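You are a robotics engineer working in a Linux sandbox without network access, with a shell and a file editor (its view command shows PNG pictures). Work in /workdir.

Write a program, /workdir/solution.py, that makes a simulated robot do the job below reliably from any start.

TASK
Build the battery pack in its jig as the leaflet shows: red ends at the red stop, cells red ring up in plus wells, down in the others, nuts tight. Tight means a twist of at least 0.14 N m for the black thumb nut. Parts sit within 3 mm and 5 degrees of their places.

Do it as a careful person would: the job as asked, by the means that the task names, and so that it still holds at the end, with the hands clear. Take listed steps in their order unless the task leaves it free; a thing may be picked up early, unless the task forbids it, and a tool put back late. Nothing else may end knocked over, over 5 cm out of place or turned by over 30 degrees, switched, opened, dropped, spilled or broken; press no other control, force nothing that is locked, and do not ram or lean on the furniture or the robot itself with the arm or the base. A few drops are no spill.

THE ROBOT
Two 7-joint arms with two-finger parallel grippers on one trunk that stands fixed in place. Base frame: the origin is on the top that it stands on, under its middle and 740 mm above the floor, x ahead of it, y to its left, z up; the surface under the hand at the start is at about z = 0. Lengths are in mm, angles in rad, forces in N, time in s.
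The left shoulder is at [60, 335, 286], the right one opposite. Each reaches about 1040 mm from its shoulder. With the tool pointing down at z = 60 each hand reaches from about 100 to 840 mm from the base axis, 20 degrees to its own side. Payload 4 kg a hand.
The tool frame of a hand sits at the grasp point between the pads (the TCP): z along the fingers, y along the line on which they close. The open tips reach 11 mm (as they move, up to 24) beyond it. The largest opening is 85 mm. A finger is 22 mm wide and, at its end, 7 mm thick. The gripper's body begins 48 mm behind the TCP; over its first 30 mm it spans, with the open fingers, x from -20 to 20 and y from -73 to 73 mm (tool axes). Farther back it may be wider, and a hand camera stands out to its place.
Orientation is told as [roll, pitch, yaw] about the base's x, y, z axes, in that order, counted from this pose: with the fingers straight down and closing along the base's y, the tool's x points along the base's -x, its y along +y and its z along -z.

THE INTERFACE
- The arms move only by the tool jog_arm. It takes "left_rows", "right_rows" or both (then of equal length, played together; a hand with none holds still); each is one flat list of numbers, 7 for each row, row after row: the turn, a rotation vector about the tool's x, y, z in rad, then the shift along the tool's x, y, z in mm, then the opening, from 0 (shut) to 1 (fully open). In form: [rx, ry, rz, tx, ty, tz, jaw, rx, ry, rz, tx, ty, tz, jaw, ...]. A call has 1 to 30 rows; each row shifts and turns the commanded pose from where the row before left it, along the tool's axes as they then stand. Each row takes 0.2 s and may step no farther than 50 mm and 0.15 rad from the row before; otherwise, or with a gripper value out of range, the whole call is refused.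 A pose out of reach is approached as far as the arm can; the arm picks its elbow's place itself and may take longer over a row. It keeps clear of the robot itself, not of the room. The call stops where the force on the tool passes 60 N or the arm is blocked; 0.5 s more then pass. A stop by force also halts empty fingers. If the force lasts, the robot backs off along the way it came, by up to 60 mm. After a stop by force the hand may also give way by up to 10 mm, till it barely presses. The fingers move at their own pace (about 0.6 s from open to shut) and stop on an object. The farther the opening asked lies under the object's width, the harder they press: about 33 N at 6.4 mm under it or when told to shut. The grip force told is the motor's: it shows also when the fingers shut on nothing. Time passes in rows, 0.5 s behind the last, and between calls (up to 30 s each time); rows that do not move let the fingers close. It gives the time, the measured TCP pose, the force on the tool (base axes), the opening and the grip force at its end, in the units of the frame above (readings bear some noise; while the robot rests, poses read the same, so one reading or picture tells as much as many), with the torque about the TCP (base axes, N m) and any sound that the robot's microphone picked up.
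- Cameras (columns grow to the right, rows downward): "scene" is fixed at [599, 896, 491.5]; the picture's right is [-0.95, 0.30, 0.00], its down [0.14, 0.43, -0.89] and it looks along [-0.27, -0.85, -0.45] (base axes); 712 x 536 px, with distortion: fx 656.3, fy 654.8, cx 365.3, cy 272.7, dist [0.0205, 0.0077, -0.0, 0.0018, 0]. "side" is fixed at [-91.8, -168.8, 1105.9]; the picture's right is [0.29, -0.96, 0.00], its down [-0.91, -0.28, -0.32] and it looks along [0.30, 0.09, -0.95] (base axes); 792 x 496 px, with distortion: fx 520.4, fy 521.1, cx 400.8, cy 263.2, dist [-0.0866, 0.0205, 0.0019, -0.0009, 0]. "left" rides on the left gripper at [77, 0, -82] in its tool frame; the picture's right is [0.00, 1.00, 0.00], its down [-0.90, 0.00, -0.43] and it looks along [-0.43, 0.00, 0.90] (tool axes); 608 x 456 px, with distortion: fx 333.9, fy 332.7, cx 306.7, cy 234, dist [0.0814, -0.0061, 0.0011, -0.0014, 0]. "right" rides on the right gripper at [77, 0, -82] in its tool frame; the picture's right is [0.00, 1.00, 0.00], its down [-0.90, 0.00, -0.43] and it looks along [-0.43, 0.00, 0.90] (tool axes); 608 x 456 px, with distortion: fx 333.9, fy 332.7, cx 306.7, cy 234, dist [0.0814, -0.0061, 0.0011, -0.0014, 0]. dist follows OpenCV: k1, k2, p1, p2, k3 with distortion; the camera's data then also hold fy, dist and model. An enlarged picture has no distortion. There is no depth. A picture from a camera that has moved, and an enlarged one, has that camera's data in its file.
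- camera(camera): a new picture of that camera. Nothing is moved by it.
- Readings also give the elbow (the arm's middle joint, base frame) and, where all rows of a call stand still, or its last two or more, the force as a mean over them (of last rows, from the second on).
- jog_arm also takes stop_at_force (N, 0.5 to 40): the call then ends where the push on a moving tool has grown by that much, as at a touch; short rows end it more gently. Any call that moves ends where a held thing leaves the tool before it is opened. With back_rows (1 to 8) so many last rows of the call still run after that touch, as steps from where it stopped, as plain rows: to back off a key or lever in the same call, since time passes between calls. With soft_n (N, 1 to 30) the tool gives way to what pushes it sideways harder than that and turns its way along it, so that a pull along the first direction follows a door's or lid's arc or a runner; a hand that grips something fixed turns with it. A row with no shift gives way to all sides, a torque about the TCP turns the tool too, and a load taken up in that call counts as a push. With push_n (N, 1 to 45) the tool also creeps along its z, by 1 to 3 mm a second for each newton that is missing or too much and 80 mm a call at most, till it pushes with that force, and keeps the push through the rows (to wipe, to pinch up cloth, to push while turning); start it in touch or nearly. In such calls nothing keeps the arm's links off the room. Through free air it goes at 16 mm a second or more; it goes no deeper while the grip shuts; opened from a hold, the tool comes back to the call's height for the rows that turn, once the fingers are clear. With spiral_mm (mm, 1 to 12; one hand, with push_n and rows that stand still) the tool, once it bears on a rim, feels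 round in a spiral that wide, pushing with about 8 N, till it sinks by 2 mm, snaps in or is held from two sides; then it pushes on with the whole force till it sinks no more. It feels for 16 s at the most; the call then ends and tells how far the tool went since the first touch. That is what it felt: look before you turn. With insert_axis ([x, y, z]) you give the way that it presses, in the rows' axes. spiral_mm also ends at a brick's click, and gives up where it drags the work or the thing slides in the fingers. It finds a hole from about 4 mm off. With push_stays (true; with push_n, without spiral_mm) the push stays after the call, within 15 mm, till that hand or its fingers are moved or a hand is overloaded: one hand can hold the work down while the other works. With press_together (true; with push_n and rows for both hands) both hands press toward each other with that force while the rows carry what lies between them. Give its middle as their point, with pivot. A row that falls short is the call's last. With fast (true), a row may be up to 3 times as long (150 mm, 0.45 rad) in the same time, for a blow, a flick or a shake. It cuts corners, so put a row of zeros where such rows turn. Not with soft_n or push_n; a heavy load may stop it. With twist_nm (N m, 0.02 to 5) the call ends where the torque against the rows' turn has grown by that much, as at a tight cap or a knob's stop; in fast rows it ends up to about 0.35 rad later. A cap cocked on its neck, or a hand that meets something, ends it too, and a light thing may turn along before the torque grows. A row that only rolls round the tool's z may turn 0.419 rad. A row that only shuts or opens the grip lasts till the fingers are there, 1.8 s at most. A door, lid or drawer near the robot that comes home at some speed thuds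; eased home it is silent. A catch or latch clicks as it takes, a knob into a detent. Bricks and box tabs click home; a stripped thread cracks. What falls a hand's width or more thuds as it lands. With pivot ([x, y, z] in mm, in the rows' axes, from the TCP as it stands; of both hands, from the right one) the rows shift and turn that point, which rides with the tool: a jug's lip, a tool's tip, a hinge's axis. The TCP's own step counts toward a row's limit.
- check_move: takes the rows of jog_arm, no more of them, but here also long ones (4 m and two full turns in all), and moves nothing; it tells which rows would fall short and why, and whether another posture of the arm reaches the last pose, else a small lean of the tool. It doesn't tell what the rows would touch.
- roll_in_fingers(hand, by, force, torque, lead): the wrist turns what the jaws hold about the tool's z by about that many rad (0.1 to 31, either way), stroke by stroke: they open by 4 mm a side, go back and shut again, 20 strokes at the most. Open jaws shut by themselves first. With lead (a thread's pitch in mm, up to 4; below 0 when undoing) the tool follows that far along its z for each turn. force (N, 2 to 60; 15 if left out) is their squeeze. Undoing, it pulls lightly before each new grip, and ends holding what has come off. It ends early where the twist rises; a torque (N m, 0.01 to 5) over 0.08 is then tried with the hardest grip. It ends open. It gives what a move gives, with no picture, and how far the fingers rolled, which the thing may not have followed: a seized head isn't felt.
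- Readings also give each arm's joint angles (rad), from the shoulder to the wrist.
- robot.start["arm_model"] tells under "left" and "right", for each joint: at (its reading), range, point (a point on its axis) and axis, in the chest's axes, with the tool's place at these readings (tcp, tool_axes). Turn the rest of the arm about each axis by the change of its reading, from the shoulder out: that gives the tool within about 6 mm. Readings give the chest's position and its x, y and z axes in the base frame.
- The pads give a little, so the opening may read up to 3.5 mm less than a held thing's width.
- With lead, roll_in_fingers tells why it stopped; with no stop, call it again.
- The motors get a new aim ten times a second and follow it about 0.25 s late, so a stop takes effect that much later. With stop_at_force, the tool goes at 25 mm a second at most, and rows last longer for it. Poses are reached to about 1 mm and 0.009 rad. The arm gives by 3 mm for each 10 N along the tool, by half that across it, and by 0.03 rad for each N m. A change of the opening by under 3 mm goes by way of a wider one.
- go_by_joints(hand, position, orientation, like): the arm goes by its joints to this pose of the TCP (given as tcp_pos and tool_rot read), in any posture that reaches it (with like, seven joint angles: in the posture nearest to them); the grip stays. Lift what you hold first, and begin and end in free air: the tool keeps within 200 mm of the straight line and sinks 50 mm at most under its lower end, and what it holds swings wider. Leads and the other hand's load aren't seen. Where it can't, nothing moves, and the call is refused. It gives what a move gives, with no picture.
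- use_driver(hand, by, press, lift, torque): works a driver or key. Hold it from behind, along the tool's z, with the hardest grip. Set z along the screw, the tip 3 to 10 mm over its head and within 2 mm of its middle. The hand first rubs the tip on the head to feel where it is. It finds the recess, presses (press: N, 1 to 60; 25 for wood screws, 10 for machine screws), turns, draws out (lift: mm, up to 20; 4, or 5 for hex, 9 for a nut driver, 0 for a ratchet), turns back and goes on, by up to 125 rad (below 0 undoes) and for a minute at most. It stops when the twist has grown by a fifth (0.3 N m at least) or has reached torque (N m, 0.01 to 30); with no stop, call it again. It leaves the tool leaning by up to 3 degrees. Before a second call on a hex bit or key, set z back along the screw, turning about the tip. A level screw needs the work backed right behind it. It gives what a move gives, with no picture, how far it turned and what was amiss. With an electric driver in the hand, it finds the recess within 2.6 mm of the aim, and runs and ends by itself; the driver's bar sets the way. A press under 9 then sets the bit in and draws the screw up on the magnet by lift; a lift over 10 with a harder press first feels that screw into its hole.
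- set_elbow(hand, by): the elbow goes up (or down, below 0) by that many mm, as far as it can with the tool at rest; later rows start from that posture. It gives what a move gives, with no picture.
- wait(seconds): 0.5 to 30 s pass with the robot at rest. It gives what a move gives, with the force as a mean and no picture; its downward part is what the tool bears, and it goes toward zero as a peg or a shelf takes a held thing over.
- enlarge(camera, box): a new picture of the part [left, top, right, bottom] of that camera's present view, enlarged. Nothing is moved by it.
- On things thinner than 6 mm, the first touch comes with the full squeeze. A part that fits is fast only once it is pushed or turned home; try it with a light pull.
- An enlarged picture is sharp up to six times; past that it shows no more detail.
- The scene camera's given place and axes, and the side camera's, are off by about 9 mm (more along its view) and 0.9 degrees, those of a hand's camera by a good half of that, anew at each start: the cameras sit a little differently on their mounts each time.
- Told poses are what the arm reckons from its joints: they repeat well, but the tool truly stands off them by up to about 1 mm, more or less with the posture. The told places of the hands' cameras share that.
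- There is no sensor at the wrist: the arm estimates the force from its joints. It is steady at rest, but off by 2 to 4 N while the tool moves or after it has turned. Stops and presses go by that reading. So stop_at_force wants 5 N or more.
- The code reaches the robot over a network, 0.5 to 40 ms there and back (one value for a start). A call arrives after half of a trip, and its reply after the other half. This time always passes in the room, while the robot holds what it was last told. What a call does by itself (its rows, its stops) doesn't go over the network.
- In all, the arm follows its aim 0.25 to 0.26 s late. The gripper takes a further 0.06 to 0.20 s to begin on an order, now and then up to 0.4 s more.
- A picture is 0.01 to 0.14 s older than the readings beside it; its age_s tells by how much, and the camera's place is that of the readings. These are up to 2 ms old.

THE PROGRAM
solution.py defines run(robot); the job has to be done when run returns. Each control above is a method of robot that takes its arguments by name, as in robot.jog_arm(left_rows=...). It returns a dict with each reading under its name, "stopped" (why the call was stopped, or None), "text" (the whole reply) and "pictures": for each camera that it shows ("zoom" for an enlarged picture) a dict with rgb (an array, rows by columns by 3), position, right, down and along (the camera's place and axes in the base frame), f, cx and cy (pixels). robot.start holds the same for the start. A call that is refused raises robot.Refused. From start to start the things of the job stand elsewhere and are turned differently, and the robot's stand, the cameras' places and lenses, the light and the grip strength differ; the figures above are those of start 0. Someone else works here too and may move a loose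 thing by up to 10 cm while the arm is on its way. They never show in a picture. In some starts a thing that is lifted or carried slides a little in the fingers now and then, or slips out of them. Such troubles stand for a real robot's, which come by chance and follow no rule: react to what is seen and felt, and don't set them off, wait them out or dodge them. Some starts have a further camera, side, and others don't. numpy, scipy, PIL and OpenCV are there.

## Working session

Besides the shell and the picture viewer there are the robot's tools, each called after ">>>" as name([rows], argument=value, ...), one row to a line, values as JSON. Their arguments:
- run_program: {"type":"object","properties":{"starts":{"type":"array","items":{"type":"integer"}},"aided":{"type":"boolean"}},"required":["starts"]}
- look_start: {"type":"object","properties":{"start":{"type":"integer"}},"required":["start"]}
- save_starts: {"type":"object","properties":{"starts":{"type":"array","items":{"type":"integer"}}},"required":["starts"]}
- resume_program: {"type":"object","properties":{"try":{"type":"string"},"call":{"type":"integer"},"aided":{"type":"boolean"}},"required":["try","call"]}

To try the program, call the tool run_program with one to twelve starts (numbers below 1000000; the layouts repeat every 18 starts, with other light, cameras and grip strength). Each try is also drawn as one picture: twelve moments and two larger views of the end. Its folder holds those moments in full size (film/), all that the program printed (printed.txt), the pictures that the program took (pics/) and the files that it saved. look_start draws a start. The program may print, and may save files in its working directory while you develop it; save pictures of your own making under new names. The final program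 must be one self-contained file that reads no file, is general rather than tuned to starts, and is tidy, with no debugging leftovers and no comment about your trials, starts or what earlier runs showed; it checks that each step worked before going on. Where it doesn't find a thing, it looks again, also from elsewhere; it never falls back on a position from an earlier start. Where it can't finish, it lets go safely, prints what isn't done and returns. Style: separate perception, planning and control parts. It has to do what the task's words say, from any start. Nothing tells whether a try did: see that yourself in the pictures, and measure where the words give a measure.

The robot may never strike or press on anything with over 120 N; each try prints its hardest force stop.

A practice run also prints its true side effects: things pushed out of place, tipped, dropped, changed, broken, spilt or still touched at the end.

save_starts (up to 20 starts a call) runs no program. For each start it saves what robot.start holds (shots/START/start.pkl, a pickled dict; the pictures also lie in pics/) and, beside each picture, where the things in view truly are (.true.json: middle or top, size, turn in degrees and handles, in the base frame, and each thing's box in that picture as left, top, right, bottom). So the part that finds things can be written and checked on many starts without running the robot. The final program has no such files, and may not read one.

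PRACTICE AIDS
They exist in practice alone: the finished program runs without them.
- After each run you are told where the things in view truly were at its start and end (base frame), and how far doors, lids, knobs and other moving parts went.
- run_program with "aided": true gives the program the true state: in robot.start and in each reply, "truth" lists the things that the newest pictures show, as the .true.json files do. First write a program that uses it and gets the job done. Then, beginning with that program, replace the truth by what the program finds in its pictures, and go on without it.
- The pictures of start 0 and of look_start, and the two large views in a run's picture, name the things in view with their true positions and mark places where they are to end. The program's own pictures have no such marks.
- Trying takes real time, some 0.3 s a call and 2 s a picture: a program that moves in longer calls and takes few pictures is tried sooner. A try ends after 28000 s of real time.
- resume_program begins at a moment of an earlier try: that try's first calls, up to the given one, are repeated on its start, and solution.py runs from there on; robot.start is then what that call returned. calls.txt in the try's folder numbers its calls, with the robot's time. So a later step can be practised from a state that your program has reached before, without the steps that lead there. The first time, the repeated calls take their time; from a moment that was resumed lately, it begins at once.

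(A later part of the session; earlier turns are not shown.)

```bash
cd /workdir && cat src/20_shapes.py
```

```text
# =============================================================================
# What the robot and the things of the job look like
# =============================================================================

DOWN = np.diag([-1.0, 1.0, -1.0])                     # the tool's axes when it points down
CAMERA = shift(77, 0, -82) @ turn(Y, -0.4447) @ turn(Z, PI / 2)
CAMERA_FOCAL, CAMERA_SIZE = 334.0, np.array([608, 456])
FULL_OPENING = 85.2


def tip_reach(opening):
    """How far the finger tips stand beyond the TCP."""
    return math.sqrt(57.5 ** 2 - (opening / 2 - 5.7) ** 2) - 33.3


def finger_pad():
    """The visible end of a finger; its origin lies on the gripping face, at the tip."""
    return [box(11.19, (0, 1.43), (-37.8, -3.7), DARK), box(11.19, (1.43, 6.5), (-37.8, -3.7), GREY),
            box(8, (0, 1.43), (-3.7, 0), DARK), box(8, (1.43, 6.5), (-3.7, 0), GREY),
            box(7.16, (6.5, 13.5), (-37.8, -8), DARK), box(7.16, (1.4, 6.5), (-38.8, -37.8), DARK)]


OPEN_FINGERS = Shape(solid for spin in (0, PI) for solid in
                     placed(turn(Z, spin) @ shift(0, 42.98, 10.74) @ turn(X, 0.0028), finger_pad()))


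def hand_parts(opening):
    """The hand in the tool frame: groups of solids, each with the room that it wants around it."""
    def bar(a, b, half_width):
        a, b = np.r_[0, a], np.r_[0, b]
        along = unit(b - a)
        frame = pose(np.c_[X, np.cross(along, X), along], (a + b) / 2)
        return Solid(frame, (half_width, 6.3, norm(b - a) / 2 + 5), False, DARK)

    half, tip = opening / 2, tip_reach(opening)
    pivot = np.array([half + 7.5, tip - 44.5])
    knuckle = pivot + (18, -6.5)
    swung = 0.699 - math.atan2(pivot[0] - 13.2, pivot[1] + 77.8) - 0.119
    driver = np.array([30.6 + 31.7 * math.cos(swung), -83.8 + 31.7 * math.sin(swung)])
    pad = [box(11.2, (half, half + 6.6), (tip - 38, tip), DARK),
           box(7.2, (half + 6.6, half + 13.6), (tip - 38, tip - 6.5), DARK)]
    linkage = [bar(pivot, knuckle, 15), bar((13.2, -77.8), pivot, 18), bar(knuckle, driver, 14)]
    body = [box(15, 24, (-70, -48), DARK), box(16, 42, (-102, -68), DARK), peg(0, 0, (-200, -101), 38, DARK),
            box((66, 99), 14, (-116, -85), DARK), box((38, 70), 7, (-128, -106), DARK),
            box((30, 80), 47, (-166, -142), WHITE), box((-55, -30), 15, (-120, -83), DARK)]
    return [(pad + placed(turn(Z, PI), pad), 0.0), (linkage + placed(turn(Z, PI), linkage), 2.5), (body, 7.0)]


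def hand_solids(opening):
    return [solid for solids, _ in hand_parts(opening) for solid in solids]


@functools.lru_cache(maxsize=None)
def hand_probes(opening):
    """Points on the hand, each with the room that it wants around it."""
    groups = [(Shape(solids).skin(7.6 + 1.6 * room), room) for solids, room in hand_parts(opening)]
    return np.vstack([points for points, _ in groups]), np.concatenate([np.full(len(p), r) for p, r in groups])


CAMERA_MAST = [peg(0, 0, (0, 100), 48, GREY), box((-115, 78), 30, (88, 135), DARK), peg(0, 0, (100, 1100), 22, DARK)]


@dataclass(eq=False)
class Grip:
    """The tool's pose in a part's frame, and the part's width between the pads."""
    pose: np.ndarray
    width: float
    cost: float = 0.0


@dataclass(eq=False)
class Kind:
    """A sort of thing. It is spotted by its key colour, may rest with any of ups pointing up,
    and looks the same under each of twins. Its origin is the middle of its underside."""
    name: str
    solids: list
    key: int
    count: int = 1
    ups: tuple = (Z,)
    twins: tuple = (np.eye(4),)
    round: bool = False
    grips: list = field(default_factory=list)

    def __post_init__(self):
        self.shape = Shape(self.solids)
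        self.size = float(np.ptp(self.shape.skin(12), axis=0).max())
        self.skin = self.shape.skin(max(4.0, self.size / 18))
        self.surface = surface = self.shape.surface(max(3.4, self.size / 22))
        self.middle = np.average(surface.points, axis=0, weights=surface.areas)
        self.face = surface.areas.sum() / 4
        keyed = surface.areas * (surface.colours == self.key)
        self.key_area, self.key_middle = keyed.sum(), np.average(surface.points, axis=0, weights=keyed)

    def alike(self, a, b, within, angle):
        """Whether two poses look about the same."""
        if norm(carry(a, self.middle) - carry(b, self.middle)) > within:
            return False
        if self.round:
            return a[:3, 2] @ b[:3, 2] > math.cos(angle)
        return min(norm(between(a @ twin, b)[3:]) for twin in self.twins) < angle

    def unspun(self, where):
        """The same pose; for a round thing that does not stand, with its y level and its x upward."""
        if not self.round or abs(where[2, 2]) > 0.9998:
            return where
        return where @ turn(Z, math.atan2(where[2, 1], where[2, 0]))

    def resting(self, up):
        """The pose in which it lies on z = 0 with that side up and its middle over the origin."""
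        turned = pose(swing(up, Z)) @ shift(-self.middle)
        return shift(0, 0, -carry(turned, self.skin)[:, 2].min()) @ turned

    def squared(self, grip):
        """The nearest tool pose to a grip's in which both pads lie flat on the thing."""
        closing = unit(grip.pose[:3, 1] * [1, 1, 0]) if self.round else np.round(grip.pose[:3, 1])
        off = (grip.pose[:3, 3] - Z * grip.width / 2) @ closing
        return pose(swing(grip.pose[:3, 1], closing) @ grip.pose[:3, :3], grip.pose[:3, 3] - off * closing)

    def pinched(self, up, closing, width, levels, offsets=(0,), cost=0.0):
        """Adds grips for when it rests with that side up: the tips end at levels over its
        underside, at offsets along it, with the tool upright or leaning."""
        foot = carry(inv(self.resting(up)), np.zeros(3))
        foot += closing * ((Z * width / 2 - foot) @ closing)
        for (rank, level), offset, lean, side in itertools.product(
                enumerate(levels), offsets, np.radians(np.arange(-45, 46, 15)), (1, -1)):
            z = rotation_of(closing * lean) @ -up
            x = np.cross(side * closing, z)
            tip = foot + offset * np.cross(up, closing) + up * (level + 6 * abs(math.sin(lean)))
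            tip += 5 * np.sign(round(x @ up, 3)) * x
            self.grips.append(Grip(pose(np.c_[x, side * closing, z], tip - z * tip_reach(width)), width,
                                   cost + 0.5 * rank + abs(offset) / 50 + 1.5 * abs(lean)))
        return self


JIG_FLOOR = 8.0
POST_X, WELL_X, POCKET_X = 84.0, [62.5 - 25 * k for k in range(6)], [50.0, 0.0, -50.0]
THREAD_PITCH, THREAD_LENGTH = 0.7, 3.9                # a nut first sits this far over its seat
THREAD_ANGLE = 2 * PI * THREAD_LENGTH / THREAD_PITCH
NUT_TORQUES = (0.2, 0.2, 0.2, 0.2, 0.18, 0.16)        # N m, asked in turn, as the pads may slip; 0.14 is tight
HALF_TURN = (np.eye(4), turn(Z, PI))
ANY_TURN = tuple(turn(Z, k * PI / 6) for k in range(12))
ANY_SIDE = (Z, -Z, Y, -Y)
ALONG = (0, -24, 24, -50, 50)


def post_holes(z, radius):
    return [spot((side * POST_X, 0, z), Z, radius, OTHER) for side in (1, -1)]


def end_stop(colour):
    return [box((94, 107), 23.2, (8, 24), colour), box((76.5, 94), (17, 23.2), (8, 24), colour),
            box((76.5, 94), (-23.2, -17), (8, 24), colour)]


def post(x):
    return [peg(x, 0, (36, 59.6), 3.6), peg(x, 0, (59.5, 92), 2.0), peg(x, 0, (92, 107), 2.1, WHITE)]


JIG = Kind("jig", [box(128, 42, (0, 8), GREY)] + end_stop(RED) + placed(turn(Z, PI), end_stop(WHITE)), RED)

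CASE = Kind("cell case", [box((-93, 76), 16, (0, 36), DARK), box((76, 93), 16, (0, 4), DARK),
                          box((76, 93), 16, (4, 36), RED)] + post(POST_X) + post(-POST_X)
            + [spot((x, 0, 36), Z, 10.75, OTHER) for x in WELL_X]
            + [spot((x, 16 * side, 23.5), side * Y, 8.1, WHITE if k % 2 else RED)
               for k, x in enumerate(WELL_X) for side in (1, -1)], RED, ups=(Z, Y, -Y))
CASE.pinched(Z, Y, 32, (17, 23), ALONG).pinched(Y, Z, 36, (12,), ALONG).pinched(-Y, Z, 36, (12,), ALONG)

CELL = Kind("cell", [peg(0, 0, (0, 56), 10.5, MINT), peg(0, 0, (56, 70), 10.5, RED),
                     peg(0, 0, (70, 70.5), 3.9, WHITE), spot((0, 0, 0), -Z, 8.0, OTHER)],
            RED, 6, (Z, X, -Z), ANY_TURN, True)
CELL.pinched(Z, Y, 21, (46, 53)).pinched(-Z, Y, 21, (46, 53)).pinched(X, Y, 21, (2.5, 6), (-19, 19, 0))

FRAME = Kind("cell frame", [box(93, 16, (0, 19.4), WHITE)] + post_holes(19.4, 2.45)
             + [patch((x - 20.5, x + 20.5), 7.5, 19.4, OTHER) for x in POCKET_X]
             + [spot((x, 0, 0), -Z, 10.8, OTHER) for x in WELL_X], WHITE, 1, (Z, -Z, Y), HALF_TURN)
FRAME.pinched(Z, Y, 32, (4, 9), ALONG).pinched(-Z, Y, 32, (4,), ALONG).pinched(Y, Z, 19.4, (14,), ALONG)

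LINK = Kind("cell link", [box(20, 7, (0, 1.8), COPPER), box(17, 6, (1.8, 13.8), ORANGE)],
            ORANGE, 3, (Z, Y, -Z), HALF_TURN)
LINK.pinched(Z, Y, 12, (6.8,)).pinched(Z, X, 34, (6.8,), cost=1.0)
LINK.pinched(Y, X, 40, (1.5, 4)).pinched(-Z, X, 40, (1.5, 4)).pinched(-Z, Y, 14, (3,), cost=1.0)

BOARD = Kind("balance board", [box(93, 16, (0, 1.8), GREEN), peg(POST_X, 0, (1.8, 9), 7.45, RED),
                               peg(-POST_X, 0, (1.8, 9), 7.45, DARK), patch((66, 76), 11.2, 1.8, RED),
                               box(11, (-14.4, -6), (1.8, 7.5), WHITE)] + post_holes(9, 2.35), GREEN, ups=(Z, -Z))
BOARD.pinched(Z, Y, 32, (-5, -2.5, 0.3), ALONG).pinched(-Z, Y, 32, (2,), ALONG)

COVER = Kind("pack cover", [box(93, 19.5, (17, 20), BLUE), box(93, (17, 19.5), (0, 17), BLUE),
                            box(93, (-19.5, -17), (0, 17), BLUE), patch(50, 13, 20, WHITE)] + post_holes(20, 2.5),
             BLUE, 1, (Z, -Z, Y), HALF_TURN)
COVER.pinched(Z, Y, 39, (6, 10), ALONG).pinched(-Z, Y, 39, (2,), ALONG).pinched(Y, Z, 20, (20,), ALONG)

NUT = Kind("thumb nut", [peg(0, 0, (0.45, 10.55), 9.9, DARK), peg(0, 0, (0, 11), 9.45, DARK),
                         spot((0, 0, 11), Z, 2.3, OTHER)], DARK, 2, (Z, X), ANY_TURN, True)
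NUT.pinched(Z, Y, 20, (2.5, 5)).pinched(X, Y, 20, (2.5, 5))

LEAFLET = Kind("leaflet", placed(shift(0, -96, 2) @ turn(X, 1.05), [box(210, (0, 303), (-3, 0), WHITE)])
               + [box(205, (-90, 96), (0, 3), WHITE)]
               + placed(shift(0, 78, 0) @ turn(X, 1.95), [box(130, (0, 190), (0, 50), WHITE)]), WHITE)
CELL_HOLDER = Kind("cell holder", [box(140, 105, (0, 6), GREY)]
                   + [solid for x in (35, 105) for y in (-70, 0, 70)
                      for solid in (peg(x, y, (6, 22), 16, GREY), spot((x, y, 22), Z, 11.3, DARK))], GREY)
PARTS_HOLDER = Kind("parts holder", [box(145, 110, (0, 6), GREY)], GREY, twins=HALF_TURN)
BOARD_REST = Kind("board rest", [box((x - 6, x + 6), 14, (6, 18), GREY) for x in (-54, 54)], GREY)
BIN = Kind("bin", [box(78, 56, (0, 70), ORANGE)], ORANGE)
SPOOL = Kind("wire reel", [peg(0, 0, (0, 3), 35, DARK), peg(0, 0, (3, 47), 28, BLUE),
                           peg(0, 0, (47, 50), 35, DARK)], BLUE, round=True)

PARTS = (CASE, COVER, FRAME, BOARD, CELL, LINK, NUT)
TALL, PLATES = (LEAFLET, BIN, SPOOL), (CELL_HOLDER, PARTS_HOLDER, JIG)
SEARCH_ORDER = (LEAFLET, BIN) + PLATES + (CASE, COVER, FRAME, BOARD, SPOOL, CELL, LINK, NUT)
PACK = box(93, 19.5, (8, 122))                        # the room that the finished pack takes in the jig
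HOLLOWS = {COVER: [box(93, 19.5, (0, 20))], BOARD: [box(93, 16, (-8, 0))]}    # under thin plates, and shut to fingers


@dataclass(eq=False)
class Slot:
    """A place in the pack: the seat in its base's frame, and the height over it at which the part first may touch."""
    name: str
    kind: Kind
    seat: np.ndarray
    entry: float
    base: Kind = CASE
    thing: "Thing" = None
    screwed: float = 0.0             # how far a nut has been turned on this post

    def holds(self, offset):
        """Whether a part that lies so far off the seat sits in it."""
        turned = arc(offset[2, 2]) if self.kind.round else min(
            norm(vector_of(offset @ twin)) for twin in self.kind.twins)
        x, y, z = carry(offset, self.kind.middle) - self.kind.middle
        return math.hypot(x, y) < 2.3 and -2.5 < z < 2.2 + THREAD_LENGTH * (self.kind is NUT) and turned < 0.085


def leaflet_steps():
    """The pack's places in the leaflet's order. The red ends lie toward +x."""
    return ([Slot("the case in the jig", CASE, shift(0, 0, JIG_FLOOR), 16, JIG)]
            + [Slot(f"a cell, ring up, in well {k + 1}", CELL, shift(WELL_X[k], 0, 4), 32) for k in (0, 2, 4)]
            + [Slot(f"a cell, ring down, in well {k + 1}", CELL, shift(WELL_X[k], 0, 74.5) @ turn(X, PI), 32)
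               for k in (1, 3, 5)]
            + [Slot("the frame", FRAME, shift(0, 0, 59.6), 48)]
            + [Slot(f"link {k + 1}", LINK, shift(x, 0, 74.5), 6) for k, x in enumerate(POCKET_X)]
            + [Slot("the balance board", BOARD, shift(0, 0, 88.3), 19.7),
               Slot("the cover", COVER, shift(0, 0, 81.5), 14.7)]
            + [Slot(f"the nut at the {end} end", NUT, shift(x, 0, 101.2), 7.5)
               for end, x in (("red", POST_X), ("white", -POST_X))])
```

```bash
cd /workdir && cat src/40_world.py src/60_control.py
```

```text
# =============================================================================
# Perception: what is where on the table
# =============================================================================

@dataclass(eq=False)
class Thing:
    kind: Kind
    pose: np.ndarray
    state: str = "loose"             # or "held", or "seated"

    @property
    def middle(self):
        return carry(self.pose, self.kind.middle)

    @property
    def skin(self):
        return carry(self.pose, self.kind.skin)


def fence(points):
    """The convex outline of points, as rows of inward normal and offset."""
    corners = cv2.convexHull(np.asarray(points, np.float32)[:, :2].copy())[:, 0].astype(float)
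    normals = unit(np.roll(corners, -1, 0) - corners)[:, ::-1] * [-1, 1]
    return np.c_[normals, -(normals * corners).sum(1)]


def depth_in(outline, points):
    return (points[..., :2] @ outline[:, :2].T + outline[:, 2]).min(-1)


def in_sight(camera, points, screen=None):
    """Which points on the table a hand's camera at that pose shows well."""
    local, ways = carry(inv(camera), points), points - camera[:3, 3]
    ranges = np.linalg.norm(ways, axis=1)
    good = (np.abs(local[:, :2]) * CAMERA_FOCAL < local[:, 2:] * (CAMERA_SIZE / 2 - 45)).all(1)
    good &= -ways[:, 2] > 0.68 * ranges
    if screen is not None:
        good[good] = screen.cast(camera[:3, 3], unit(ways[good]), 8.0)[0] > ranges[good] - 45
    return good


class World:
    """The things known so far, and how far the table reaches: walls may stand anywhere beyond it."""
    SHEET = (96, 121)
    GRID = np.c_[np.indices(SHEET).reshape(2, -1).T * 20.0 - (500, 1200), np.zeros(math.prod(SHEET))]

    def __init__(self, robot_ground):
        self.things, self.phantoms, self.lost_at = [], [], None
        self.floor = 285.0           # until the tall leaflet has been looked for, the arms stay above its height
        self.robot_ground = robot_ground
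        self.table_seen, self.glimpsed, self.searched = np.zeros((3, len(self.GRID)), bool)
        self.table = self.room = fence(robot_ground)
        self.table_corners = robot_ground * [1, 1, 0]

    def of(self, kind):
        return [thing for thing in self.things if thing.kind is kind]

    def loose(self, kind=None):
        return [t for t in self.things if t.kind in PARTS and t.state == "loose" and kind in (None, t.kind)]

    def missing(self, kinds=PARTS):
        return [kind for kind in kinds if len(self.of(kind)) < kind.count]

    def standing(self, without=()):
        return [thing for thing in self.things if thing.state != "held" and thing not in without]

    def solids(self, without=()):
        return [solid for thing in self.standing(without) for solid in placed(thing.pose, thing.kind.solids)]

    def seat(self, slot):
        return self.of(slot.base)[0].pose @ slot.seat

    def base(self, slot):
        """What a slot's part is set on: those things, and their shape as one."""
        first = self.of(slot.base)[0]
        things = [first] + [t for t in self.things if t.state == "seated" and t not in (first, slot.thing)
                            and first.kind is CASE]
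        return things, Shape(s for t in things for s in placed(inv(first.pose) @ t.pose, t.kind.solids))

    def place_base(self, slot, where):
        """Corrects the pose of a slot's base, and of all that sits on it."""
        things = self.base(slot)[0]
        change = where @ inv(things[0].pose)
        for thing in things:
            thing.pose = change @ thing.pose

    def add_board_rest(self):
        """A board that lies high over the parts holder hides the rest under it."""
        for board in self.of(BOARD):
            if 13 < board.pose[2, 3] < 24 and board.pose[2, 2] > 0.99 and not self.of(BOARD_REST):
                under = shift(board.pose[:3, 3] * [1, 1, 0]) @ turn(Z, heading(board.pose))
                self.things.append(Thing(BOARD_REST, under))

    def levels(self, view, pixel):
        """The heights on which a thing seen at a pixel may lie."""
        ray = view.rays([pixel])
        reach = Shape(self.solids()).cast(view.eye, ray)[0][0]
        top = view.eye[2] + reach * ray[0, 2] if reach < np.inf else 0
        return [0, 7] + [top] * bool(14 < top < 130)

    def buried(self, thing):
        """Whether a thing would lie inside another one."""
        return Shape(self.solids([thing])).distance(thing.middle[None])[0] < -1

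    def heights_under(self, thing, points):
        """For each point, the height of what lies under it, other than that thing."""
        under = Shape(s for s in self.solids([thing]) if s.pose[2, 3] < points[:, 2].min() + 8)
        eye = points.mean(0) + 1e4 * Z
        rays = unit(points - eye)
        return np.maximum(eye[2] + under.cast(eye, rays)[0] * rays[:, 2], 0)

    def grounded(self, thing, where, eye):
        """The pose, further along the line of sight from eye, in which a thing just bears on what is under it."""
        skin = carry(where, thing.kind.skin)
        gap = (skin[:, 2] - self.heights_under(thing, skin)).min()
        sight = unit(skin.mean(0) - eye)
        return shift(sight * gap / max(-sight[2], 0.5)) @ where if abs(gap) < 8 else where

    def laid_flat(self, thing, where):
        """The nearest pose in which a thing rests level on what is known to be under it, or None."""
        kind = thing.kind
        where = kind.unspun(where)
        ups = kind.ups + tuple(-up for up in kind.ups if kind.twins is HALF_TURN and not up[2])
        up = max(ups, key=lambda u: where[2, :3] @ u)
        up = up * np.sign(where[2, :3] @ up)
        if where[2, :3] @ up < 0.97:
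            return None
        middle = carry(where, kind.middle)
        where = shift(middle) @ pose(swing(where[:3, :3] @ up, Z)) @ shift(-middle) @ where
        skin = carry(where, kind.skin)
        foot = skin[skin[:, 2] < skin[:, 2].min() + 1.5]
        tops = self.heights_under(thing, foot)
        bearing = foot[tops > tops.max() - 1]
        if len(bearing) < len(foot) and not np.all([(bearing - middle) @ ray_of(k * PI / 6) > 1.5
                                                    for k in range(12)] @ np.ones(len(bearing))):
            return None
        drop = skin[:, 2].min() - tops.max()
        return shift(0, 0, -drop) @ where if abs(drop) < 8 else None

    def inside(self, points):
        return depth_in(self.room, points) + 20

    def table_points(self, rim=0.0):
        return self.GRID[depth_in(self.table, self.GRID) > rim]

    def unsearched(self):
        """Points of the table, and of the unknown around it, that no picture has shown well yet."""
        depth = depth_in(self.table, self.GRID)
        return self.GRID[~self.searched & ((depth > 0) | (depth > -150) & ~self.glimpsed)]

    def chart(self, view):
        """Notes what a view shows of the table top, and widens the known room by it."""
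        screen = Shape(view.robot + [s for t in self.things if t.kind in TALL for s in placed(t.pose, t.kind.solids)])
        self.searched |= in_sight(view.pose, self.GRID, screen)
        pixels, ways = view.project(self.GRID), unit(self.GRID - view.eye)
        shown = view.holds(pixels, 3) & (ways[:, 2] < -0.35) & (ways @ view.pose[:3, 2] > 0)
        shown[shown] = np.isinf(screen.cast(view.eye, ways[shown], 8.0)[0])
        self.glimpsed |= shown & (ways[:, 2] < -0.5)
        columns, rows = np.round(pixels[shown]).astype(int).T
        top = cv2.erode((view.odds[..., TABLE] > 0.6).astype(np.uint8), np.ones((3, 3), np.uint8))
        self.table_seen[shown] |= top[rows, columns] > 0
        solid = cv2.morphologyEx(self.table_seen.reshape(self.SHEET).astype(np.uint8), cv2.MORPH_OPEN, np.ones((2, 2)))
        _, labels, stats, _ = cv2.connectedComponentsWithStats(solid)
        points = self.GRID[((labels > 0) & (stats[labels, cv2.CC_STAT_AREA] > 25)).ravel()]
        if len(points):
            self.table, self.room = fence(points), fence(np.vstack([points, self.robot_ground]))
            self.table_corners = points[depth_in(self.table, points) < 0.1]
# =============================================================================
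# Control: the arms and their cameras
# =============================================================================

class Setback(Exception):
    """A step did not work out, and may be tried again after a new look."""


class Slipped(Setback):
    """What a hand held has left it."""


class Arm:
    def __init__(self, robot, side):
        self.robot, self.side = robot, side
        start = robot.start
        chest = pose(np.transpose(start["chest axes"]), start["chest position"])
        self.chain = Chain(start["arm_model"][side], chest)
        self.tones, self.mount = [], np.eye(4)
        self.bias = np.zeros(3)                       # of the readings against the steadier places of the camera
        self.held, self.grip, self.moves = None, None, 0
        self.read(start)
        self.camera = CAMERA @ shift(0, 0, carry(inv(self.pose @ CAMERA), start["pictures"][side]["position"])[2])
        self.jaw, self.home, self.settled = min(1.0, self.opening / FULL_OPENING), self.joints, True

    def read(self, reply):
        def value(name):
            return np.array(reply[f"{self.side}_{name}"], float)

        axes = Rotation.from_euler("xyz", value("tool_rot")).as_matrix() @ DOWN
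        self.pose = pose(axes, value("tcp_pos") - self.bias)
        self.joints, self.force, self.opening = value("joint angles"), value("force"), float(value("gripper_width"))
        self.stopped = reply.get("stopped")
        self.short = any("out of reach" in key for key in reply)
        self.reply = reply

    def after(self, reply):
        self.read(reply)
        self.moves, self.settled = self.moves + 1, False
        if self.held and not self.fits(self.grip):
            raise Slipped(f"the {self.held.kind.name} slipped from the {self.side} hand")
        return reply

    def load(self):
        """Points on the held thing, in the tool frame."""
        return carry(inv(self.grip.pose), self.held.kind.skin) if self.held else None

    def solids(self):
        return placed(self.pose, hand_solids(self.opening)) + self.chain.solids(self.joints, 0)[-3:]

    def cargo(self):
        return placed(self.part_pose, self.held.kind.solids) if self.held else []

    def ground(self):
        """Points over which the room is surely free: under the arm, and round its shoulder."""
        elbow, wrist, tool = self.chain.forward(self.joints)
        rings = ((self.chain.shoulder, 125), (self.chain.shoulder * [1, 0, 1] - 200 * X, 100), (elbow, 70),
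                 (wrist, 90), (tool[:3, 3], 125))
        return np.array([middle + radius * ray_of(k * PI / 6) for middle, radius in rings for k in range(12)])

    def parked(self):
        return self.chain.solids(self.home, FULL_OPENING)

    def fits(self, grip):
        """Whether the shut fingers stand as far apart as that grip wants."""
        return -6.0 < self.opening - grip.width < 3.5

    @property
    def at_home(self):
        return np.abs(self.joints - self.home).max() < 0.1

    @property
    def part_pose(self):
        return self.pose @ inv(self.grip.pose)

    @property
    def likely_part_pose(self):
        """Where the held part would be if the pads lay flat on it."""
        return self.pose @ inv(self.held.kind.squared(self.grip))

    # ---- moving ----

    def rows(self, rows, **options):
        flat = [float(number) for row in rows for number in (*row, self.jaw)]
        return self.after(self.robot.jog_arm(**{f"{self.side}_rows": flat}, **options))

    def jog(self, goal, step=35.0, **options):
        """Goes straight to a pose; tells whether it got there without a stop."""
        change = between(self.pose, goal)
        count = max(1, math.ceil(max(norm(change[:3]) / step, norm(change[3:]) / 0.12)))
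        poses = [moved(self.pose, change * k / count) for k in range(count + 1)]
        hops = [inv(a) @ b for a, b in itertools.pairwise(poses)]
        for first in range(0, count, 30):
            self.rows([np.r_[vector_of(hop), hop[:3, 3]] for hop in hops[first:first + 30]], **options)
            if self.stopped or self.short:
                return False
        return True

    def move(self, goal, step=35.0, **options):
        if not self.jog(goal, step, **options):
            raise Setback(f"the {self.side} arm " + (f"was {self.stopped}" if self.stopped else "fell short"))

    def set_opening(self, opening):
        jaw = float(np.clip(opening / FULL_OPENING, 0, 1))
        if abs(jaw - self.jaw) > 0.005:
            self.jaw = jaw
            self.rows([np.zeros(6)])

    def swing_to(self, joints, depth=0):
        """Goes to a posture along the straight line in joint angles, in hops that keep close to their chords."""
        tools = self.chain.forward(np.linspace(self.joints, joints, 9))[2]
        places = tools[:, :3, 3]
        bulge = np.linalg.norm(places - np.linspace(places[0], places[-1], 9), axis=1).max()
        sag = min(places[0, 2], places[-1, 2]) - places[:, 2].min()
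        if (bulge < 150 and sag < 35) or depth > 2:
            try:
                self.after(self.robot.go_by_joints(
                    hand=self.side, position=places[-1].tolist(), like=np.asarray(joints).tolist(),
                    orientation=Rotation.from_matrix(tools[-1, :3, :3] @ DOWN).as_euler("xyz").tolist()))
                return not self.stopped
            except self.robot.Refused:
                if depth > 2:
                    return all(self.jog(tool) for tool in tools[2::2])
        return self.swing_to((self.joints + joints) / 2, depth + 1) and self.swing_to(joints, depth + 1)

    def feels(self, grip, opening):
        """Whether the fingers shut on something as wide as that grip wants; they then go to that opening."""
        self.set_opening(grip.width - 8)
        there = self.fits(grip)
        self.set_opening(opening)
        return there

    def feel_down(self, radius):
        """Feels round for the way down."""
        self.rows([np.zeros(6)] * 2, push_n=10, spiral_mm=radius, insert_axis=(-self.pose[2, :3]).tolist())

    def roll(self, by, torque):
        """Turns a nut in the fingers; tells how far, and whether the twist rose to the torque."""
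        reply = self.after(self.robot.roll_in_fingers(hand=self.side, by=by, force=15, torque=torque,
                                                      lead=math.copysign(THREAD_PITCH, by)))
        self.jaw = self.opening / FULL_OPENING
        return abs(float(reply.get("fingers rolled", 0))), "torque" in (self.stopped or "")

    def settle(self):
        if not self.settled:
            self.after(self.robot.wait(seconds=0.5))
            self.settled = True

    # ---- looking ----

    def picture(self, box=None):
        """A view of the whole field of the hand's camera, or of a part of it."""
        self.settle()
        edges = [int(edge) for edge in ((0, 0, *CAMERA_SIZE) if box is None else box)]
        shot = self.robot.enlarge(camera=self.side, box=edges)["pictures"]["zoom"]
        if box is None and len(self.tones) < 9 and (tone := table_tone(shot["rgb"])) is not None:
            self.tones.append(tone)
        view = View(shot, np.median(self.tones or [TABLE_RGB], axis=0), self.mount, (self.side, self.moves))
        read, self.pose = self.pose, view.told @ inv(self.camera)
        self.bias = self.bias + 0.4 * (read - self.pose)[:3, 3]
        return view

    def close_up(self, points, rim=8.0):
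        """An enlarged view around points, or None where they are out of sight."""
        local = carry(inv(self.pose @ self.camera @ self.mount), points)
        depths = np.maximum(local[:, 2:], 30)
        pixels = local[:, :2] / depths * CAMERA_FOCAL + CAMERA_SIZE / 2
        low = np.maximum((pixels - rim * CAMERA_FOCAL / depths).min(0) - 6, 0)
        high = np.minimum((pixels + rim * CAMERA_FOCAL / depths).max(0) + 6, CAMERA_SIZE)
        if (high - low).min() < 20:
            return None
        half = CAMERA_SIZE / 2 * max(0.17, ((high - low) / CAMERA_SIZE).max())
        middle = np.clip((low + high) / 2, half, CAMERA_SIZE - half)
        return self.picture(np.r_[middle - half, middle + half])
```

```bash
cd /workdir && cat src/65_skills.py
```

```text
# =============================================================================
# Skills: moving about and looking
# =============================================================================

class Crew:
    """Both arms, moving about one world without meeting."""

    def __init__(self, robot):
        self.arms = [Arm(robot, side) for side in ("left", "right")]
        self.world = World(np.vstack([arm.ground() for arm in self.arms]))
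        self.plan = Planner(self.world, self.arms)

    def travel(self, arm, postures, other_stays=False):
        """Takes an arm to the last of postures, after sending the other one home if that is near any of them."""
        postures, other = np.reshape(postures, (-1, 7)), self.plan.other(arm)
        if not (other_stays or other.at_home) and self.plan.crowds(arm, postures):
            self.travel(other, other.home, True)
        if np.abs(postures[-1] - arm.joints).max() < 0.02:
            return
        ways = self.plan.route(arm, postures[-1])
        if not (other_stays or other.at_home) and (ways is None or len(ways) > 2):
            self.travel(other, other.home, True)
            ways = self.plan.route(arm, postures[-1])
        ways = ways or self.plan.route(arm, postures[-1], thorough=True)
        if ways is None:
            raise Setback(f"the {arm.side} arm has no free way")
        if not all(arm.swing_to(way) for way in ways):
            raise Setback(f"the {arm.side} arm was stopped on its way")

    def rise(self, arm):
        """Lifts a hand, and what it holds, clear of all that lies on the table; opens it if it is empty."""
        points = hand_probes(round(arm.opening))[0]
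        lowest = carry(arm.pose, np.vstack([points, arm.load()]) if arm.held else points)[:, 2].min()
        if lowest < CLUTTER_TOP + 10:
            lift, scenery = CLUTTER_TOP + 15 - lowest, self.plan.scenery()
            rooms = [min(scenery.distance(carry(above(arm.pose, share * lift, slanted), points), 4.0).min()
                         for share in (0.25, 0.5, 0.75, 1)) for slanted in (False, True)]
            if not arm.jog(above(arm.pose, lift, rooms[1] > rooms[0] + 4), 15, stop_at_force=25) and arm.short:
                inward = unit((arm.chain.shoulder - arm.pose[:3, 3]) * [1, 1, 0])
                arm.jog(shift(60 * inward + 50 * Z) @ arm.pose, 15)
        if not arm.held:
            arm.set_opening(FULL_OPENING)

    def go_home(self):
        """Sends both arms home, first the one that has a free way."""
        for arm in sorted(self.arms, key=lambda a: self.plan.route(a, a.home) is None):
            self.travel(arm, arm.home, True)

    def view(self, arm, points=None, rim=8.0):
        """A picture of a hand's camera: of all that it sees, or enlarged around points."""
        view = (points is not None and arm.close_up(points, rim)) or arm.picture()
        view.robot = [solid for a in self.arms for solid in a.solids()] + self.plan.fixtures()
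        return view


class Scout:
    """Finds what lies where."""
    FINGER_BOXES = ((0, 290, 221, 456), (387, 290, 608, 456))
    QUARTERS = [(x, y, x + 336, y + 252) for x in (0, 272) for y in (0, 204)]

    def __init__(self, crew):
        self.crew, self.world, self.plan = crew, crew.world, crew.plan

    def lookouts(self, around=None):
        """Moves the arms from lookout to lookout till all of the table, or what lies around a point, has been shown."""
        for _ in range(16):
            spots = self.world.unsearched()
            spots = spots[np.min([np.linalg.norm((spots - a.chain.shoulder)[:, :2], axis=1)
                                  for a in self.crew.arms], axis=0) < 950]
            if around is not None:
                spots = spots[np.linalg.norm((spots - around)[:, :2], axis=1) < 220]
            found = self.plan.lookout(spots, 25)
            if not found:
                return
            arm, joints = found
            try:
                self.crew.travel(arm, joints)
                yield arm
            except Setback:
                self.world.searched |= in_sight(arm.chain.forward(joints)[2] @ CAMERA, self.world.GRID)

    def survey(self):
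        """The first look round, in which the hands' cameras are also calibrated on the open fingers."""
        views, pairs = [], {arm: [] for arm in self.crew.arms}
        for arm in self.crew.arms:
            arm.set_opening(FULL_OPENING)
            arm.jog(shift(0, 0, max(0, 390 - arm.pose[2, 3])) @ arm.pose)
        for arm in itertools.chain(self.crew.arms, self.lookouts()):
            view = self.crew.view(arm)
            self.world.chart(view)
            views.append((arm, view))
            if len(pairs[arm]) < 3:
                pairs[arm].append((copy.copy(view), [arm.picture(box) for box in self.FINGER_BOXES]))
            self.choose_homes()
        for arm in self.crew.arms:
            arm.mount = camera_mount(arm.camera, pairs[arm])
        for arm, view in views:
            view.pose = view.told @ arm.mount
        detect(self.world, [view for _, view in views], SEARCH_ORDER)
        self.find((LEAFLET, JIG))
        self.world.floor = 0.0
        self.world.add_board_rest()
        self.choose_homes()

    def choose_homes(self):
        for arm in self.crew.arms:
            arm.home = self.plan.home(arm)

    def find(self, kinds):
        """Looks for the missing things of these kinds: near where one was lost, then all over the table."""
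        rounds = [(self.world.lost_at, False)] * (self.world.lost_at is not None) + [(None, False), (None, True)]
        whim = self.plan.whim
        for around, eager in rounds:
            if not self.world.missing(kinds):
                break
            self.world.searched[:] = False
            self.plan.whim = whim + 0.6 * eager
            for arm in self.lookouts(around):
                views = [self.crew.view(arm)]
                self.world.chart(views[0])
                review(self.world, views[0])
                if NUT in self.world.missing(kinds):
                    views += [arm.picture(box) for box in self.QUARTERS]
                for view in views:
                    view.robot = views[0].robot
                detect(self.world, views[1:] or views, SEARCH_ORDER if self.world.floor else PARTS, eager)
                if not self.world.missing(kinds):
                    break
        self.plan.whim, self.world.lost_at = whim, None

    def check_around(self, arm, focus):
        """Brings the loose parts up to date with what a hand's camera shows."""
        view = self.crew.view(arm)
        review(self.world, view, focus)
        detect(self.world, [view], PARTS)

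    def look_at(self, thing):
        """Looks at a loose thing anew, from wherever it shows well."""
        found = self.plan.viewpoint(self.crew.arms, thing.skin[::5], (240, 320, 420), without=[thing], need=0.5)
        if found:
            self.crew.travel(*found)
            self.check_target(found[0], thing)

    def check_target(self, arm, thing):
        """Looks at a thing from its hover, to see that it is still there, and exactly where."""
        self.check_around(arm, thing.middle)
        view = thing in self.world.things and self.crew.view(arm, thing.skin, 20.0)
        if not view or not confirm(thing, view, self.world):
            self.world.lost_at = thing.middle
            raise Setback(f"the {thing.kind.name} is not where it was")
        return view

    def check_again(self, arm, thing, earlier):
        """Looks at a thing from near by, together with an earlier view."""
        view, before = self.crew.view(arm, thing.skin), thing.pose
        open_share, agreeing = presence(thing, view, self.world)
        gone = open_share > 0.3 and min(agreeing, refit(thing, [view], self.world, 2.0)) < 0.45
        thing.pose = before
        if gone or refit(thing, [earlier, view], self.world, 2.0) < 0.36:
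            raise Setback(f"the {thing.kind.name} has moved")

    def check_grip(self, arm):
        """Measures how a part sits between the fingers."""
        arm.settle()
        arm.held.pose = arm.likely_part_pose
        found = locate_held(arm.held, arm.pose, self.crew.view(arm, arm.held.skin, 14.0), self.world)
        if found.support > 0.6:
            arm.grip = Grip(inv(found.pose) @ arm.pose, arm.grip.width)

    def sight_handover(self, giver, taker):
        """Where the giver's part is, as the taker reckons places."""
        skin = carry(giver.part_pose, giver.held.kind.skin)
        own, across = self.crew.view(giver, skin), self.crew.view(taker, skin)
        own.wobble, across.wobble = (0.05, 0.0002), (1.2, 0.004)
        own.blockers = across.blockers = Shape(own.robot)
        told, part = across.pose, held_guess(giver.held.kind, giver.likely_part_pose, giver.pose)
        fit([part], [own, across], 4.0)
        if part.support < 0.45:
            raise Setback(f"the {giver.held.kind.name} is not seen where it was held")
        return told @ inv(across.pose) @ part.pose

    def sight_slot(self, arm, observer, slot):
        """Measures a held part and the base of its slot against each other, from two sides if may be."""
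        arm.settle()
        skin, base = carry(arm.part_pose, slot.kind.skin), self.world.of(slot.base)[0]
        views = [self.crew.view(arm, np.vstack([skin, base.skin]))]
        if slot.kind.size < 100:
            views.append(self.crew.view(arm, skin, 14.0))
        for view in views:
            view.wobble = (0.05, 0.0002)
        if observer:
            views.append(self.crew.view(observer, np.vstack([skin, base.skin])))
            views[-1].wobble = (1.2, 0.004)
        starts = [arm.pose @ turn(Y, pivoted) @ inv(arm.pose) @ arm.likely_part_pose
                  for pivoted in (0, 0.07, -0.07, 0.15, -0.15)]
        part, under = locate_on_base([held_guess(slot.kind, start, arm.pose) for start in starts],
                                     slot, views, self.world)
        if min(part.support, under.support) < 0.5:
            raise Setback(f"the {slot.kind.name} is not seen clearly over its place")
        arm.grip = Grip(inv(part.pose) @ arm.pose, arm.grip.width)
        self.world.place_base(slot, under.pose)

    def sight_seat(self, arms, slot):
        """How a part lies against its seat, in the seat's axes, or None where it is not seen there."""
        thing, base = slot.thing, self.world.of(slot.base)[0]
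        points = np.vstack([thing.skin, base.skin]) if slot.kind.size > 100 else thing.skin
        views = [self.crew.view(arm, points, 8.0 if slot.kind.size > 100 else 45.0) for arm in arms]
        for view in views[1:]:
            view.wobble = (1.2, 0.004)
        spread = (2, 2, 0.3 if slot.kind is NUT and len(views) == 1 else 3, 0.03, 0.03, 0.02)
        part, under = locate_on_base([Guess(slot.kind.shape, thing.pose, spread)], slot, views, self.world)
        least = 0.68 if slot.kind is NUT else 0.55
        if part.support < least or presence(Thing(slot.kind, part.pose), views[0], self.world, [thing])[1] < 0.5:
            return None
        return inv(under.pose @ slot.seat) @ part.pose

    def sight_nut(self, arm, nut):
        """Where a nut on its post is, as that arm reckons places."""
        view = self.crew.view(arm, nut.skin, 20.0)
        view.wobble, view.blockers = (0.05, 0.0002), Shape(view.robot)
        guesses = [Guess(NUT.shape, shift(step * arm.pose[:3, 0]) @ nut.pose, (2, 2, 0.3, 0.01, 0.01, 0.001))
                   for step in (0, 2.5, -2.5)]
        for guess in guesses:
            fit([guess], [view], 3.0)
        best = max(guesses, key=lambda guess: guess.support)
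        return (best if best.support > 0.6 else nut).pose[:3, 3]
```

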